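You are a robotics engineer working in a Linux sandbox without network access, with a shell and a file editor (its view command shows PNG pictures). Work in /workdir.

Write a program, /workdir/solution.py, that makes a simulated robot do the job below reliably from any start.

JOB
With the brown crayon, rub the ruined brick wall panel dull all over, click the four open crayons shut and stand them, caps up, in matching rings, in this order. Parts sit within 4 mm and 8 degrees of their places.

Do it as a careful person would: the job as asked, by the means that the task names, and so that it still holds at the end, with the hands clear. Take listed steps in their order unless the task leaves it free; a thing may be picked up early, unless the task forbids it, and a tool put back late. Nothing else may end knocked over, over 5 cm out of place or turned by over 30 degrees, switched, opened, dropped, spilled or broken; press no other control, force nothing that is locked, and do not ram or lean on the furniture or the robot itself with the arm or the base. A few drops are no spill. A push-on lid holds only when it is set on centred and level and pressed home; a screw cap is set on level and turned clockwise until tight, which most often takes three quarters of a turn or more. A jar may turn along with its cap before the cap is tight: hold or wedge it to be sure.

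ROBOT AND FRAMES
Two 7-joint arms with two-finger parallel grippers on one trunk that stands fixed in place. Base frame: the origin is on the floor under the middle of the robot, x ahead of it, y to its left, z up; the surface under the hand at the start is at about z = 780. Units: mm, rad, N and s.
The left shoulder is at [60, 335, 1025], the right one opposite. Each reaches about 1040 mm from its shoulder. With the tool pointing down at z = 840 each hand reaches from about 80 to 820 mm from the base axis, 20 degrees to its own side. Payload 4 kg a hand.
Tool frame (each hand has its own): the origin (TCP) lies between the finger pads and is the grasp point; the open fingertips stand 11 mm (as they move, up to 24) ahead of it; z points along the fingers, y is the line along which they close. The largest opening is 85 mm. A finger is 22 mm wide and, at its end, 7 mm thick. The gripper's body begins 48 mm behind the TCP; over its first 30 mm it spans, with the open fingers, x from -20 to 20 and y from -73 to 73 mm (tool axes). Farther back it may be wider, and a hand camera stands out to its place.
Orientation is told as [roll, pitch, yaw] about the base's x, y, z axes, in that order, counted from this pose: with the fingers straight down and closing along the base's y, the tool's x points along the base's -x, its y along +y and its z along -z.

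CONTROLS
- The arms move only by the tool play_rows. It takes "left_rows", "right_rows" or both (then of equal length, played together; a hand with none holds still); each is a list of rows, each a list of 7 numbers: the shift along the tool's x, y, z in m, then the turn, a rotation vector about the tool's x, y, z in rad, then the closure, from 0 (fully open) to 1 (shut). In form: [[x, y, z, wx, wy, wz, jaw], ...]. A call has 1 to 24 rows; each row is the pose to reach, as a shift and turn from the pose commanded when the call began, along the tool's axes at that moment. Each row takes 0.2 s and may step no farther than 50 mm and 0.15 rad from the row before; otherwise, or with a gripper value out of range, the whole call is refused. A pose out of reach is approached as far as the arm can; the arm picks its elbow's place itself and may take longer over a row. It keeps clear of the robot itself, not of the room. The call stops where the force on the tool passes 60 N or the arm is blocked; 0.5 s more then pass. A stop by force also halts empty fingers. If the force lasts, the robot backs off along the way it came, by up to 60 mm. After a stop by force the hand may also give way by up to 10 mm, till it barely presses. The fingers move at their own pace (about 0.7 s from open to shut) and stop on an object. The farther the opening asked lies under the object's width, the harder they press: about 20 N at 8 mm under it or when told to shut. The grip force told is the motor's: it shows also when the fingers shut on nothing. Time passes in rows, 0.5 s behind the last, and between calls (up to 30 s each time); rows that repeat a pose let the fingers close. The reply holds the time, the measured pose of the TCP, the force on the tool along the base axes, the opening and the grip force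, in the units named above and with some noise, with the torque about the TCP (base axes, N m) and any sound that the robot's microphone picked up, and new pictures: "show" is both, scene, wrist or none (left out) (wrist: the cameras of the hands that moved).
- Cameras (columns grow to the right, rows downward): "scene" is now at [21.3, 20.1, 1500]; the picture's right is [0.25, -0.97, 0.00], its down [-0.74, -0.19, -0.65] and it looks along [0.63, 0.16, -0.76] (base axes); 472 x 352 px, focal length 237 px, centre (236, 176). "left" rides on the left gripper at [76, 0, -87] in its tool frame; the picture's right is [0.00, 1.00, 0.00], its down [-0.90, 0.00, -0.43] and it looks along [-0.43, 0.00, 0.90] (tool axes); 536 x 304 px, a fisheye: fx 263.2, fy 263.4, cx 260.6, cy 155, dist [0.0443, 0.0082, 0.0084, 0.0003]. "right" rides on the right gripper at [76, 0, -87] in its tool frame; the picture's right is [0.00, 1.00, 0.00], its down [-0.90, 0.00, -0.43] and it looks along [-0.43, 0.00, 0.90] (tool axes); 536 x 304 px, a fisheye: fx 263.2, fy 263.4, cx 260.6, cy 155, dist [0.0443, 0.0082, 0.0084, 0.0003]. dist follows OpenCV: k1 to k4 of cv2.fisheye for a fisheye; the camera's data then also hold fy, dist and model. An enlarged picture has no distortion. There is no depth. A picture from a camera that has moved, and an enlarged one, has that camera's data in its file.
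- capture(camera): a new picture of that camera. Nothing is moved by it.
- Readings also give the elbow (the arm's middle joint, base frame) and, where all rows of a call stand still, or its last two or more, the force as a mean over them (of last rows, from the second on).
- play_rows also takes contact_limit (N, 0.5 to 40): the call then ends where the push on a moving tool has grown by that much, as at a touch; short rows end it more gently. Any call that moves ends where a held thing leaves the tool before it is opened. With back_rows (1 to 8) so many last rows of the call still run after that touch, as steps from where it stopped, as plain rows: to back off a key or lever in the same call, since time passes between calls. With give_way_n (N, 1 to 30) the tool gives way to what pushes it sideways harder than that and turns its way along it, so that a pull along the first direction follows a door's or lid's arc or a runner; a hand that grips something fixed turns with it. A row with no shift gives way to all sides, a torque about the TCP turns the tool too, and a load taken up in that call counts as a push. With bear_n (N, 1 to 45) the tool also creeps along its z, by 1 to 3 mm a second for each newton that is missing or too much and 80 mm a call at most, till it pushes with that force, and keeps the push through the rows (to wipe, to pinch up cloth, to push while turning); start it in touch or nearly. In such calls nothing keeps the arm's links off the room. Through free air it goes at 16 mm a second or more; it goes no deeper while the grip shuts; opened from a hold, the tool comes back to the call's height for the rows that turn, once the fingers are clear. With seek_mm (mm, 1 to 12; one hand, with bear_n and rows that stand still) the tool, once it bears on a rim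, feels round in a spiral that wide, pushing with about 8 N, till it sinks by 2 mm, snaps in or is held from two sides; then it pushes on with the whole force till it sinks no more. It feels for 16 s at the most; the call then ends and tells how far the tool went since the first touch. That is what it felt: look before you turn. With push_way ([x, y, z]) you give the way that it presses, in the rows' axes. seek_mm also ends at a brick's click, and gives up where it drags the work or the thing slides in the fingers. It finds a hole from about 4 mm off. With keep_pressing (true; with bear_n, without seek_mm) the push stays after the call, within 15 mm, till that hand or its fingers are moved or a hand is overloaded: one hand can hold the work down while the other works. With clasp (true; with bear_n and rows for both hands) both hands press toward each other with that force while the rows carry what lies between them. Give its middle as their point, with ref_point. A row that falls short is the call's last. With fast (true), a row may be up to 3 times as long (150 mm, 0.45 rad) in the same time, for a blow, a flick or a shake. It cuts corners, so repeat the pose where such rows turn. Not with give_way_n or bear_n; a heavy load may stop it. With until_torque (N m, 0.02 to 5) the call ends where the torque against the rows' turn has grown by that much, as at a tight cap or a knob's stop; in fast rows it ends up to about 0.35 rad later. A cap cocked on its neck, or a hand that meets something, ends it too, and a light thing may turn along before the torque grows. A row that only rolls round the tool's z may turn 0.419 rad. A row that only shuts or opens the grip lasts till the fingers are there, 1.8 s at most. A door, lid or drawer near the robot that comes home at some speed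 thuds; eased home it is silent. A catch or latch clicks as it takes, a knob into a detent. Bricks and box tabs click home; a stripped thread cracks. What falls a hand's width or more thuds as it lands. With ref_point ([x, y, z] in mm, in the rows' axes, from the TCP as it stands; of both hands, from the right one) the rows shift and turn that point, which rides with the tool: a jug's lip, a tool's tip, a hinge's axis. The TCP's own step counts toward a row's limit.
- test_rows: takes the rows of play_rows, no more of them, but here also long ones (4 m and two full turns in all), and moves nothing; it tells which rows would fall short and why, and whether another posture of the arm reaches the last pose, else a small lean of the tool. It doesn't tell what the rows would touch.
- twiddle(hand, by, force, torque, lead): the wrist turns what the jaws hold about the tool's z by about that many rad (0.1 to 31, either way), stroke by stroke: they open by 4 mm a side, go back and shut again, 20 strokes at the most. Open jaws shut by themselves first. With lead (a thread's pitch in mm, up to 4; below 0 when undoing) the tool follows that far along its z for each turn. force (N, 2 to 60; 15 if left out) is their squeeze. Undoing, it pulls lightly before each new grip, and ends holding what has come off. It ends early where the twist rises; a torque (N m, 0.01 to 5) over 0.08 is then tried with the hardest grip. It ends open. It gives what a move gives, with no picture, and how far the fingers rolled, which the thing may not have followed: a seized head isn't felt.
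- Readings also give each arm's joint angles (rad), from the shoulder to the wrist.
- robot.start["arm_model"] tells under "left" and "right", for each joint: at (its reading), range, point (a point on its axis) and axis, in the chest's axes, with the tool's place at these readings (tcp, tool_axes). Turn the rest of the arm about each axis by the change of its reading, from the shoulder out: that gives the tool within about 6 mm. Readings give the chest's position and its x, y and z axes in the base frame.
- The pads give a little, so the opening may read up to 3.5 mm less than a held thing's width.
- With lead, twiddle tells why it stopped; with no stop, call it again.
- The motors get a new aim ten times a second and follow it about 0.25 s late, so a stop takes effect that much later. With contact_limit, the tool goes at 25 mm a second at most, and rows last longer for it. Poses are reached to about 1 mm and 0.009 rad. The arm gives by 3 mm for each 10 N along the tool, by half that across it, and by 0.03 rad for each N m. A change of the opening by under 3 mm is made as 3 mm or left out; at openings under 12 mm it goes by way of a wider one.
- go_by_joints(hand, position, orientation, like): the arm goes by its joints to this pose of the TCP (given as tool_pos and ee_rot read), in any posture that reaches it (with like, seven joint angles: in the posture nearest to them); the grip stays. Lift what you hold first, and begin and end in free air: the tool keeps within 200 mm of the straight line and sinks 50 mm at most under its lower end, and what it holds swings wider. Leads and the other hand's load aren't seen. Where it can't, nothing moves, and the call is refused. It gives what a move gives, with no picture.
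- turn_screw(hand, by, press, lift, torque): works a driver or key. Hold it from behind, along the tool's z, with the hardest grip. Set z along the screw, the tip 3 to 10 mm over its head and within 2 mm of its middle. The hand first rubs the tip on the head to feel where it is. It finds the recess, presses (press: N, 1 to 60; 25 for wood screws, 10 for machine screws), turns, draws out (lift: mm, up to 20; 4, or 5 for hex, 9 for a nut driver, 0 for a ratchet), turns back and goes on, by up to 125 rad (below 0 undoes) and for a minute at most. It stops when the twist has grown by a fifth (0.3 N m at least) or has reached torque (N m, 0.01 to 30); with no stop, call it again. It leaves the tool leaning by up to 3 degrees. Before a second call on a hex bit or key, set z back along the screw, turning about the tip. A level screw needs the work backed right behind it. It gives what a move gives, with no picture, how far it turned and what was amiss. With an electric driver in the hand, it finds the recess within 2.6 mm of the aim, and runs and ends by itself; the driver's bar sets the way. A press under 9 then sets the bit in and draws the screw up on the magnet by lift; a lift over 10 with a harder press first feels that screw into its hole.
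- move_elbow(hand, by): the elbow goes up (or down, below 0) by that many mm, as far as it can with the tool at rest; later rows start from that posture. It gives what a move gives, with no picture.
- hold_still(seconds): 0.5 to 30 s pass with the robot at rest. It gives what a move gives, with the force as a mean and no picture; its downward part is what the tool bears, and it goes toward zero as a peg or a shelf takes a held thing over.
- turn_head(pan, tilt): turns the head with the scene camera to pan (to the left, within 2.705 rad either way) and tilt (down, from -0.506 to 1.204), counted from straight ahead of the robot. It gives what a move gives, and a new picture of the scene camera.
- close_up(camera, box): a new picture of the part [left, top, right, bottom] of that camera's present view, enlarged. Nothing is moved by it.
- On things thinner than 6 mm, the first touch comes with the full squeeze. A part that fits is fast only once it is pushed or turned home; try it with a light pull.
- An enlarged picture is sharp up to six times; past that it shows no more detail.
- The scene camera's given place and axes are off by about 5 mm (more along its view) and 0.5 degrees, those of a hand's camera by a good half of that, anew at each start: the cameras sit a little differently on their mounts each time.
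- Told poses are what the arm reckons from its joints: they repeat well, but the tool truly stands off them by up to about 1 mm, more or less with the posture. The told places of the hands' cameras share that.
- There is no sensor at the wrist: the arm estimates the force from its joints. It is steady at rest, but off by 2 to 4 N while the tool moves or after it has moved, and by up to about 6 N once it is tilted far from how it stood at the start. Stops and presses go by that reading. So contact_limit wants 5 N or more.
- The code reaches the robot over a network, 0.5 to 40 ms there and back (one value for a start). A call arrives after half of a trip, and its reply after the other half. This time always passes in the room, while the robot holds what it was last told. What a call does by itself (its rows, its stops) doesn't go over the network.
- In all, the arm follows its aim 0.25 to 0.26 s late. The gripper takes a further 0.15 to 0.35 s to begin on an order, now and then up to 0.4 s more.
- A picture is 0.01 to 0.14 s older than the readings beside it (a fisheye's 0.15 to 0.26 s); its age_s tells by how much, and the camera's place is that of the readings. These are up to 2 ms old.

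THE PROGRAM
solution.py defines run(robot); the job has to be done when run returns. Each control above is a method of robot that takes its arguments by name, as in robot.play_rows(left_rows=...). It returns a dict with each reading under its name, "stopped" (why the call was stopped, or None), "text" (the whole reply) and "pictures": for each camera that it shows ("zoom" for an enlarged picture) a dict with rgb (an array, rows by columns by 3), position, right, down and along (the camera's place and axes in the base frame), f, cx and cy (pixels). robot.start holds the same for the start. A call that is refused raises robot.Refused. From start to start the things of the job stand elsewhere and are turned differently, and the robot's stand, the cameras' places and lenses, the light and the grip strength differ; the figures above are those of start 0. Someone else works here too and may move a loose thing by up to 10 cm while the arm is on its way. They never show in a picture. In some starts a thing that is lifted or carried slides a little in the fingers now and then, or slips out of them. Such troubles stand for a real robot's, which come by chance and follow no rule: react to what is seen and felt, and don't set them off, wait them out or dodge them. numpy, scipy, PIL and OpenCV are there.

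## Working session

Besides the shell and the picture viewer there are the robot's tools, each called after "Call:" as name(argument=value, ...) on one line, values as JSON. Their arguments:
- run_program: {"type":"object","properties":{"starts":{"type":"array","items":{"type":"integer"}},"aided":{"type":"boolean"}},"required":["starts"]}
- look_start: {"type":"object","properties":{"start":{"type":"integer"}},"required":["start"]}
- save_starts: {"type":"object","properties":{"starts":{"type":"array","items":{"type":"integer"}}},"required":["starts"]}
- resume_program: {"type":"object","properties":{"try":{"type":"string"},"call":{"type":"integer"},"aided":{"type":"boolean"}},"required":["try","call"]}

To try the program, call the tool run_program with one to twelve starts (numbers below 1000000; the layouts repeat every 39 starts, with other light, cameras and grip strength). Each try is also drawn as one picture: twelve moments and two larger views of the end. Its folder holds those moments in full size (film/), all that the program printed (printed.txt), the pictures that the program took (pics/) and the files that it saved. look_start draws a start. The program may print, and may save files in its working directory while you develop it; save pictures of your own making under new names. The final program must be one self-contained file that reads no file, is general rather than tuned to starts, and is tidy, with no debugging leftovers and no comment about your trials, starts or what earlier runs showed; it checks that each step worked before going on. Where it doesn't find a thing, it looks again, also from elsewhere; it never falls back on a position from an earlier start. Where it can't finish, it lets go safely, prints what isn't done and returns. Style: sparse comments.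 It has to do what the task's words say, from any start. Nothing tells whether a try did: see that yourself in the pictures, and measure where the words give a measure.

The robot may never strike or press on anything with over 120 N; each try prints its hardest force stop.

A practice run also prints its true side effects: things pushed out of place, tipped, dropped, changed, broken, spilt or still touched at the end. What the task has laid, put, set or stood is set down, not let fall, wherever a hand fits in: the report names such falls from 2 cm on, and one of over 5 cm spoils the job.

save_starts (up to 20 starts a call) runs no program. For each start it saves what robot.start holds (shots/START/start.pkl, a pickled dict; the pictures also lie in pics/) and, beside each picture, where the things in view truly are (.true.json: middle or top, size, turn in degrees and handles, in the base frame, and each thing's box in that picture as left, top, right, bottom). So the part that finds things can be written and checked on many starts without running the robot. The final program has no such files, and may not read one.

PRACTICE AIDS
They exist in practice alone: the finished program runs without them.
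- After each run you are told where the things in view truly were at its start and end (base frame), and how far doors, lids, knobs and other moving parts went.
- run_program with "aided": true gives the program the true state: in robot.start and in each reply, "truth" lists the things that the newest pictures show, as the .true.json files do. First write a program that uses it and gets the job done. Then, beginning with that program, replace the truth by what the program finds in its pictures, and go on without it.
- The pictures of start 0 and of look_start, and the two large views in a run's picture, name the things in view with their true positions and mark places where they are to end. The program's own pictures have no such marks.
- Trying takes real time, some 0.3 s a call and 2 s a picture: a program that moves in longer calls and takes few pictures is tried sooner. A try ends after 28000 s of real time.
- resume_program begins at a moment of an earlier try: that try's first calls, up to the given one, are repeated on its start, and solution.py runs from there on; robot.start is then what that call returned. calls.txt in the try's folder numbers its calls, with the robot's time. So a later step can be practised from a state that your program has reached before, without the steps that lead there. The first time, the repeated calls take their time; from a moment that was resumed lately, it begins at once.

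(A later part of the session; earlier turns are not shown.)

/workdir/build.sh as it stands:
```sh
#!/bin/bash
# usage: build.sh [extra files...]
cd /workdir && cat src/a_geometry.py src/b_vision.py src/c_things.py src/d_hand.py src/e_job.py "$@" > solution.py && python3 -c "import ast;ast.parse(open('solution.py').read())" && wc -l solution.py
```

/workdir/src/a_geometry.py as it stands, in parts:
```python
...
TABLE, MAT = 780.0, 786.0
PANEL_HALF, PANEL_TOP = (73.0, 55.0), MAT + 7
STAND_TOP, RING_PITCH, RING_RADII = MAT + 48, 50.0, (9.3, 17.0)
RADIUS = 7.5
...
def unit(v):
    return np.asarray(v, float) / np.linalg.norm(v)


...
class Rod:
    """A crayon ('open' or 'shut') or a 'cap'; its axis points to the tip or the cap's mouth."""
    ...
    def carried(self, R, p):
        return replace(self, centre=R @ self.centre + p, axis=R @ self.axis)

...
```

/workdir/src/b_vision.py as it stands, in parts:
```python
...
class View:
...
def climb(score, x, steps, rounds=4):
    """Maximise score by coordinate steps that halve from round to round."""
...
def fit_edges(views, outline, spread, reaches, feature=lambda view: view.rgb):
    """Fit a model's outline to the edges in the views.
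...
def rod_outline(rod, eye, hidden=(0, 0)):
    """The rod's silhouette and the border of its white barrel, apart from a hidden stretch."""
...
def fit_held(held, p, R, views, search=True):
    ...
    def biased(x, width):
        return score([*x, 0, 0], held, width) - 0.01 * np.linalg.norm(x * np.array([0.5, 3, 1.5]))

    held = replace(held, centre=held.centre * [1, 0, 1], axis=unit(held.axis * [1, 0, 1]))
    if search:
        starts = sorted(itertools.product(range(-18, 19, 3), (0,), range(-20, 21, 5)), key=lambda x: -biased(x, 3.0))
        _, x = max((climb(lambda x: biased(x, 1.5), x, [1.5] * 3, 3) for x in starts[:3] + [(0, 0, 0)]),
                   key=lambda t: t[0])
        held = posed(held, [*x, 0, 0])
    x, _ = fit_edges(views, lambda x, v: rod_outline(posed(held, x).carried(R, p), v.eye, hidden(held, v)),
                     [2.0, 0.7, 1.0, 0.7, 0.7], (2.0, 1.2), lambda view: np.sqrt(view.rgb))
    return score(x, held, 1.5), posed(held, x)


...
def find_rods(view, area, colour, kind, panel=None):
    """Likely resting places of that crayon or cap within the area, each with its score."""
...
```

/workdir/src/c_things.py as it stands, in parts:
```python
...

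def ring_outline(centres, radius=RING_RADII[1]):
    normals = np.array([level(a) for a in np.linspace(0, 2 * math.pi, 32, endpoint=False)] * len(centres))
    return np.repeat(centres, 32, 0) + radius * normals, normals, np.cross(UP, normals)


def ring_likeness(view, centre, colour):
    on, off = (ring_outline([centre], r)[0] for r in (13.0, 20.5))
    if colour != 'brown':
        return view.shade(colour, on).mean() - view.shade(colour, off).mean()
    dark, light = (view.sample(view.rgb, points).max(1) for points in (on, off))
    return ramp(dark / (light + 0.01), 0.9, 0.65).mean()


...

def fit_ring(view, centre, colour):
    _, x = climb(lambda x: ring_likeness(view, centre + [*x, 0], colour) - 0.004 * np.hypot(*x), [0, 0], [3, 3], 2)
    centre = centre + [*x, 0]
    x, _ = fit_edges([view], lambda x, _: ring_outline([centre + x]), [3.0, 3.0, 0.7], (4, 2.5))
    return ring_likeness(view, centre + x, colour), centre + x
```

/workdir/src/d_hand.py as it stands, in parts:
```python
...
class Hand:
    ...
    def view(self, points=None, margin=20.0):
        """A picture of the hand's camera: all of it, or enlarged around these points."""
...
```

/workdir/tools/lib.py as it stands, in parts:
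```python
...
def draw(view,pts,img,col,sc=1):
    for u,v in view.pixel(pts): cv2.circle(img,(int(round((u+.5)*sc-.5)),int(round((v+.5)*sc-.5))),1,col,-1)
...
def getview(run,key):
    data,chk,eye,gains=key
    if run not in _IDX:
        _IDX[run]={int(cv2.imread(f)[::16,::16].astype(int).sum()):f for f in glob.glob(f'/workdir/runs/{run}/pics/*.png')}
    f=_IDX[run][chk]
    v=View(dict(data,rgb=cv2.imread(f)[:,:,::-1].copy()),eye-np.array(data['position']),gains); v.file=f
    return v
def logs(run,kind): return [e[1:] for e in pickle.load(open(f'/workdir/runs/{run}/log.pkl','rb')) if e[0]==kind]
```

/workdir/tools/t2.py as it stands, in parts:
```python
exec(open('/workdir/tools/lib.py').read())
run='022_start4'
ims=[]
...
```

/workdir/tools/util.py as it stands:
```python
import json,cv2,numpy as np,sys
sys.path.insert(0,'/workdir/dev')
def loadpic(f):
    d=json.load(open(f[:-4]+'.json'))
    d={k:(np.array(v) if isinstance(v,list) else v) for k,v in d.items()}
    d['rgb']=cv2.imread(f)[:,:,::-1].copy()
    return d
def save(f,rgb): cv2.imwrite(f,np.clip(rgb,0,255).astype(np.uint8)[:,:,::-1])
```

View /tmp/a.png

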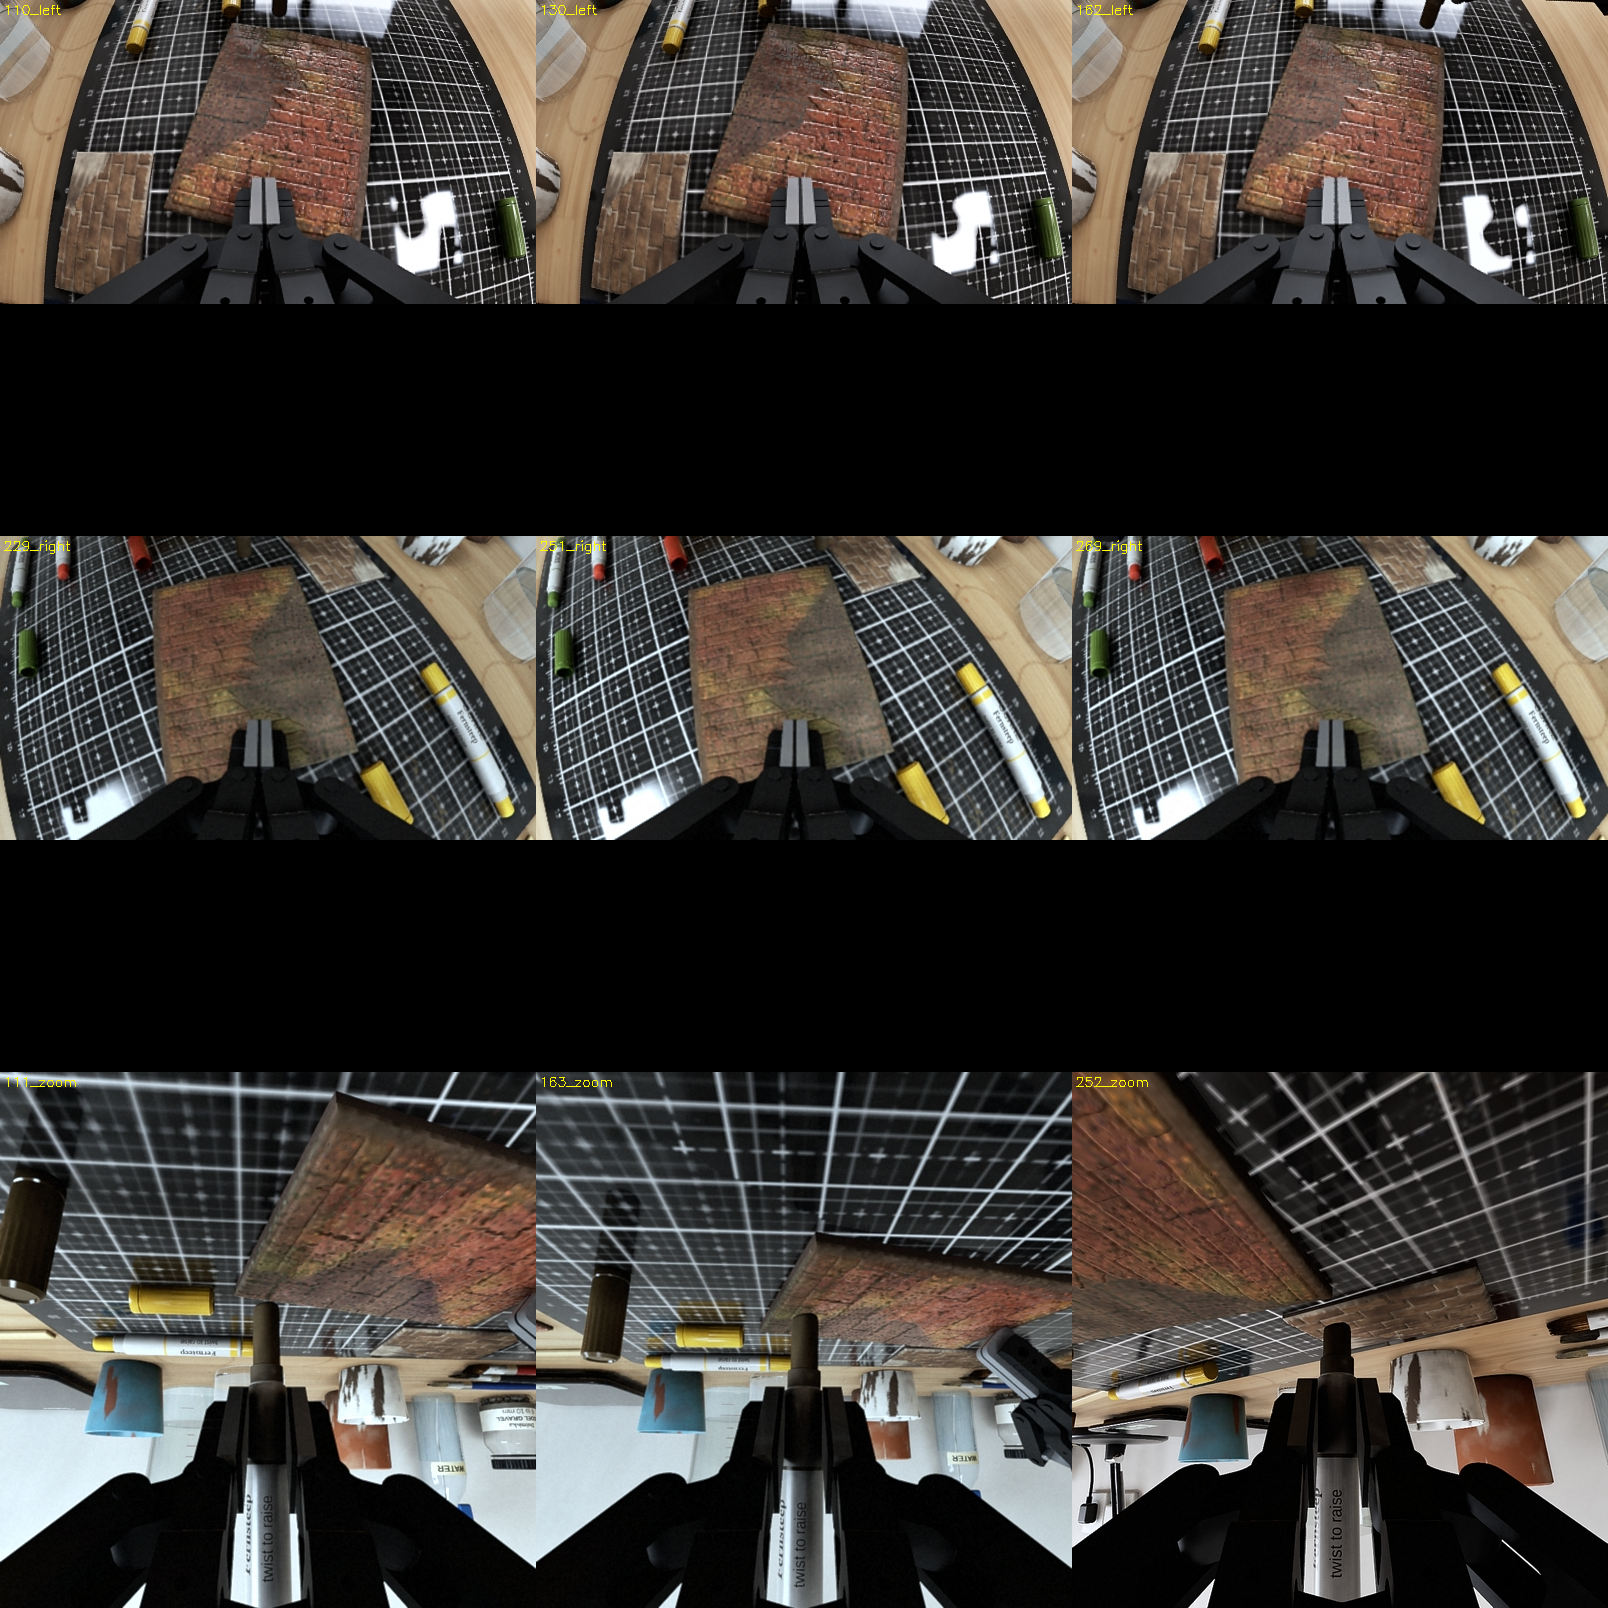

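```bash
cd /workdir && cat > tools/t1.py <<'E'
exec(open('/workdir/tools/lib.py').read())
run='022_start4'
ims=[]
for k,area,col,kind,panel,T,n in logs(run,'find'):
    if col=='brown' and kind=='cap' and 254<n<280:
        v=getview(run,k); im=np.uint8(np.clip(v.rgb,0,1)*255).copy()
        f=sorted(find_rods(v,area,col,kind),key=lambda t:-t[0])
        print(n,v.file,[(round(float(s),2),r.centre,r.upright) for s,r in f[:3]],T and T['centre'])
        draw(v,rod_outline(f[0][1],v.eye)[0],im,(255,0,255))
        im=cv2.resize(im,(536,536)); cv2.putText(im,str(n),(2,14),0,0.5,(255,255,0),1); ims.append(im)
for h,p,R,ks,search,T,n in logs(run,'held'):
    if n in (299,303) and h['kind']=='cap':
        for k in ks:
            v=getview(run,k); im=np.uint8(np.clip(v.rgb,0,1)*255).copy()
            t=Rod(**h).carried(R,p)
            draw(v,rod_outline(t,v.eye)[0],im,(255,0,255))
            cv2.putText(im,str(n),(2,14),0,0.5,(255,255,0),1); ims.append(im)
while len(ims)%3: ims.append(ims[0]*0)
save('/tmp/a.png',np.vstack([np.hstack(ims[i:i+3]) for i in range(0,len(ims),3)]))
E
python3 tools/t1.py
```

```text
261 /workdir/runs/022_start4/pics/305_zoom.png [(0.52, array([ 633., -291.,  806.]), np.True_), (0.34, array([ 640.59, -292.96,  793.5 ]), np.False_), (0.31, array([ 665. , -256.5,  793.5]), np.False_)] [630.0, -290.0, 806.0]
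262 /workdir/runs/022_start4/pics/306_right.png [(0.63, array([ 675.75, -257.75,  793.5 ]), np.False_), (0.63, array([ 675.75, -257.75,  793.5 ]), np.False_), (0.4, array([ 738.3 , -310.22,  793.5 ]), np.False_)] [630.0, -290.0, 806.0]
266 /workdir/runs/022_start4/pics/310_zoom.png [(0.31, array([ 665.  , -256.75,  793.5 ]), np.False_), (0.3, array([ 674.75, -243.5 ,  793.5 ]), np.False_), (0.27, array([ 674.31, -257.88,  793.5 ]), np.False_)] [630.0, -290.0, 806.0]
267 /workdir/runs/022_start4/pics/311_right.png [(0.58, array([ 647.53, -308.79,  793.5 ]), np.False_), (0.57, array([ 636.5 , -296.75,  806.  ]), np.True_), (0.52, array([ 679.75, -249.75,  793.5 ]), np.False_)] [630.0, -290.0, 806.0]
270 /workdir/runs/022_start4/pics/315_right.png [(0.61, array([ 627.75, -290.25,  806.  ]), np.True_), (0.5, array([858.03, -11.06, 800.  ]), np.True_), (0.5, array([650.89, 104.3 , 800.  ]), np.True_)] [630.0, -290.0, 806.0]
271 /workdir/runs/022_start4/pics/316_zoom.png [(0.84, array([ 628.5 , -289.75,  806.  ]), np.True_), (0.55, array([ 628.1 , -287.97,  793.5 ]), np.False_)] [630.0, -290.0, 806.0]
275 /workdir/runs/022_start4/pics/320_zoom.png [(0.61, array([ 633.5 , -291.25,  806.  ]), np.True_), (0.39, array([ 658.9 , -298.92,  793.5 ]), np.False_), (0.35, array([ 641. , -298.5,  806. ]), np.True_)] [630.0, -290.0, 806.0]
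```

View /tmp/a.png

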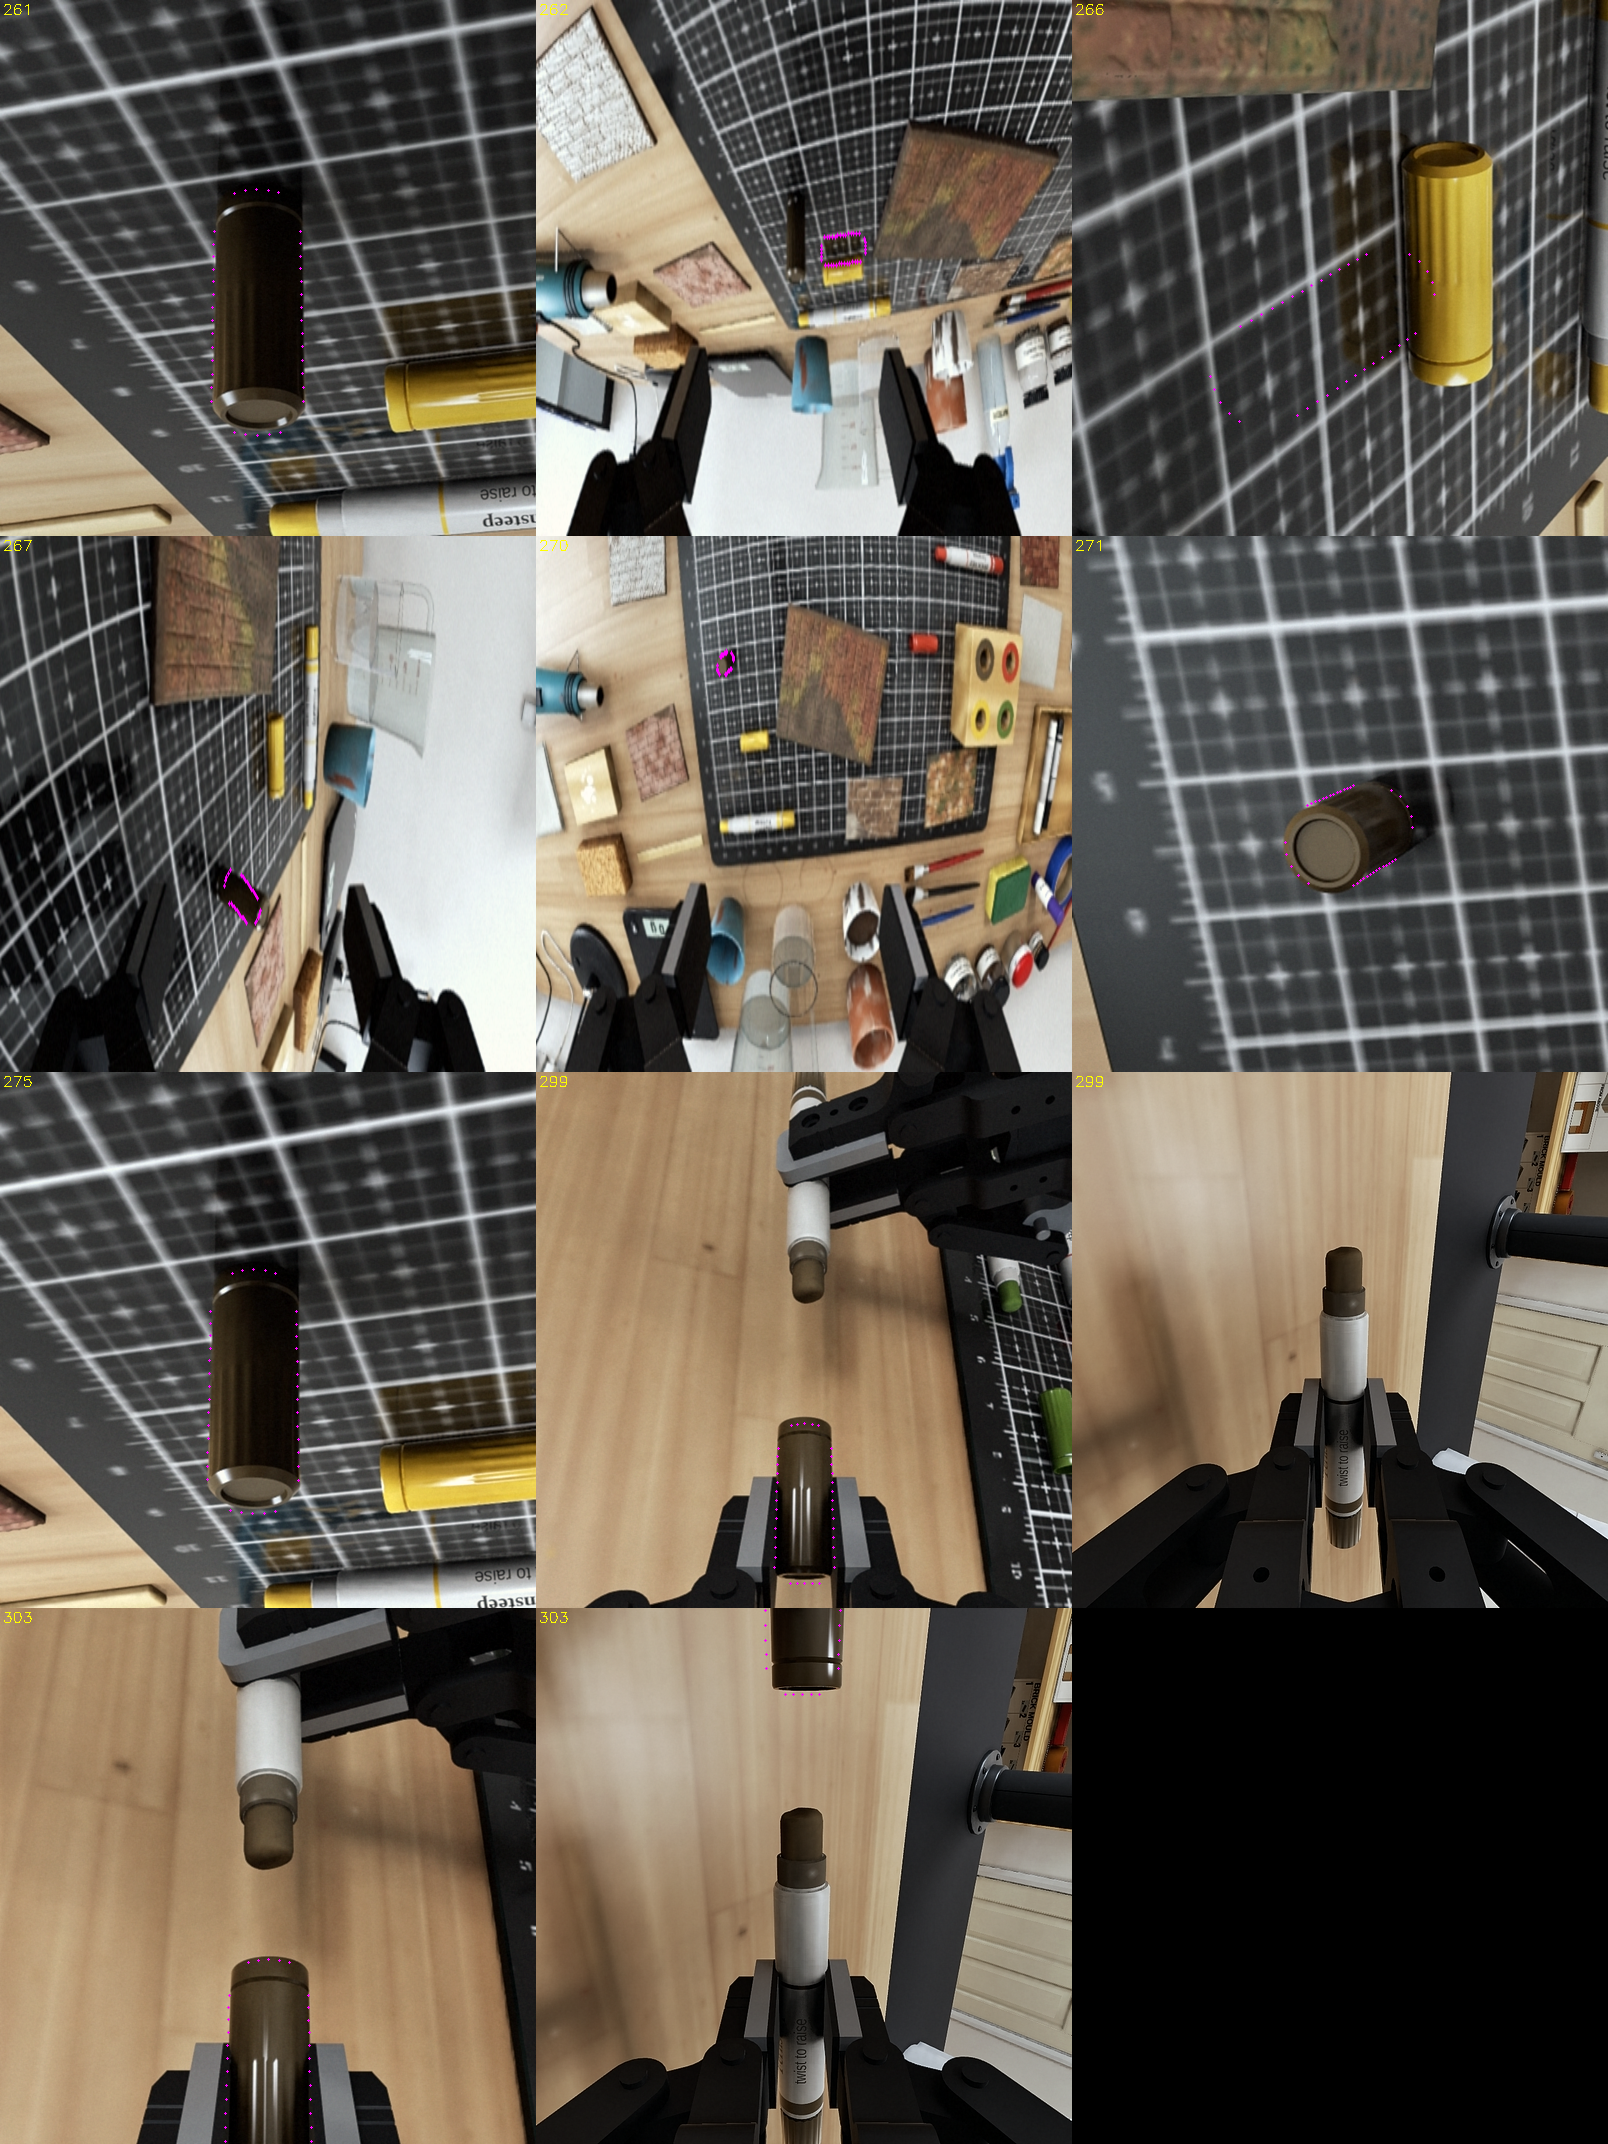

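```bash
cd /workdir && git init -q 2>/dev/null; git add -A src dev tools build.sh >/dev/null 2>&1; git commit -qm "state after run 022" 2>/dev/null; python3 - <<'E'
import re
def sub(f,a,b,n=1):
    s=open(f).read(); assert s.count(a)>=1,(f,a); open(f,'w').write(s.replace(a,b) if n==0 else s.replace(a,b,n))
A,B,C,D,J=['src/'+f for f in ('a_geometry.py','b_vision.py','c_things.py','d_hand.py','e_job.py')]
sub(A,"STAND_TOP, RING_PITCH, RING_RADII = MAT + 48, 50.0, (9.3, 17.0)","STAND_TOP, RING_PITCH, RING_RADIUS = MAT + 48, 50.0, 17.5")
sub(C,"radius=RING_RADII[1]","radius=RING_RADIUS")
sub(C,"(13.0, 20.5)","(13.5, 21.0)")
s=open(C).read(); i=s.index('def fit_ring')
s=s[:i]+'''def fit_ring(views, centre, colour):
    """With two views the ring's height is left free, so that each of them is matched."""
    def score(x):
        return np.mean([ring_likeness(view, centre + x, colour) for view in views])

    _, x = climb(lambda x: score([*x, 0]) - 0.004 * np.hypot(*x), [0, 0], [3, 3], 2)
    x = np.r_[x, 0]
    x += fit_edges(views, lambda d, _: ring_outline([centre + x + d]), [3.0, 3.0, 0.02 if len(views) == 1 else 1.0], (4, 2.5))[0]
    return score(x), centre + x
'''
open(C,'w').write(s)
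sub(B,'''        return score([*x, 0, 0], held, width) - 0.01 * np.linalg.norm(x * np.array([0.5, 3, 1.5]))

    held = replace(held, centre=held.centre * [1, 0, 1], axis=unit(held.axis * [1, 0, 1]))
    if search:
        starts = sorted(itertools.product(range(-18, 19, 3), (0,), range(-20, 21, 5)), key=lambda x: -biased(x, 3.0))
''','''        return score([*x, 0, 0], held, width) - 0.01 * np.linalg.norm(x * np.array([0.5, 1, 1] if stereo else [0.5, 3, 1.5]))

    stereo = len(views) > 1
    if search:
        held = replace(held, centre=held.centre * [1, 0, 1], axis=unit(held.axis * [1, 0, 1]))
        starts = itertools.product(range(-18, 19, 3), (-5, 0, 5) if stereo else (0,), range(-20, 21, 5))
        starts = sorted(starts, key=lambda x: -biased(x, 3.0))
''')
sub(B,'''                     [2.0, 0.7, 1.0, 0.7, 0.7], (2.0, 1.2), lambda view: np.sqrt(view.rgb))''',
'''                     [2.0, 2.0, 2.0, 1.5, 1.0] if stereo else [2.0, 0.7, 1.0, 0.7, 0.7], (3.0, 2.0, 1.2),
                     lambda view: np.sqrt(view.rgb))''')
E
sed -n '/^def fit_held/,/^def groove_side/p' src/b_vision.py | tail -22
```

```text
                    if tint != 'white']
        marks = [value for view in views for value in mark_scores(view, seen, width, behind(rod, 12))]
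        return np.mean([np.mean(values) for values in (coloured or [0.0], marks) if values])

    def biased(x, width):
        return score([*x, 0, 0], held, width) - 0.01 * np.linalg.norm(x * np.array([0.5, 1, 1] if stereo else [0.5, 3, 1.5]))

    stereo = len(views) > 1
    if search:
        held = replace(held, centre=held.centre * [1, 0, 1], axis=unit(held.axis * [1, 0, 1]))
        starts = itertools.product(range(-18, 19, 3), (-5, 0, 5) if stereo else (0,), range(-20, 21, 5))
        starts = sorted(starts, key=lambda x: -biased(x, 3.0))
        _, x = max((climb(lambda x: biased(x, 1.5), x, [1.5] * 3, 3) for x in starts[:3] + [(0, 0, 0)]),
                   key=lambda t: t[0])
        held = posed(held, [*x, 0, 0])
    x, _ = fit_edges(views, lambda x, v: rod_outline(posed(held, x).carried(R, p), v.eye, hidden(held, v)),
                     [2.0, 2.0, 2.0, 1.5, 1.0] if stereo else [2.0, 0.7, 1.0, 0.7, 0.7], (3.0, 2.0, 1.2),
                     lambda view: np.sqrt(view.rgb))
    return score(x, held, 1.5), posed(held, x)


def groove_side(view, cap):
```

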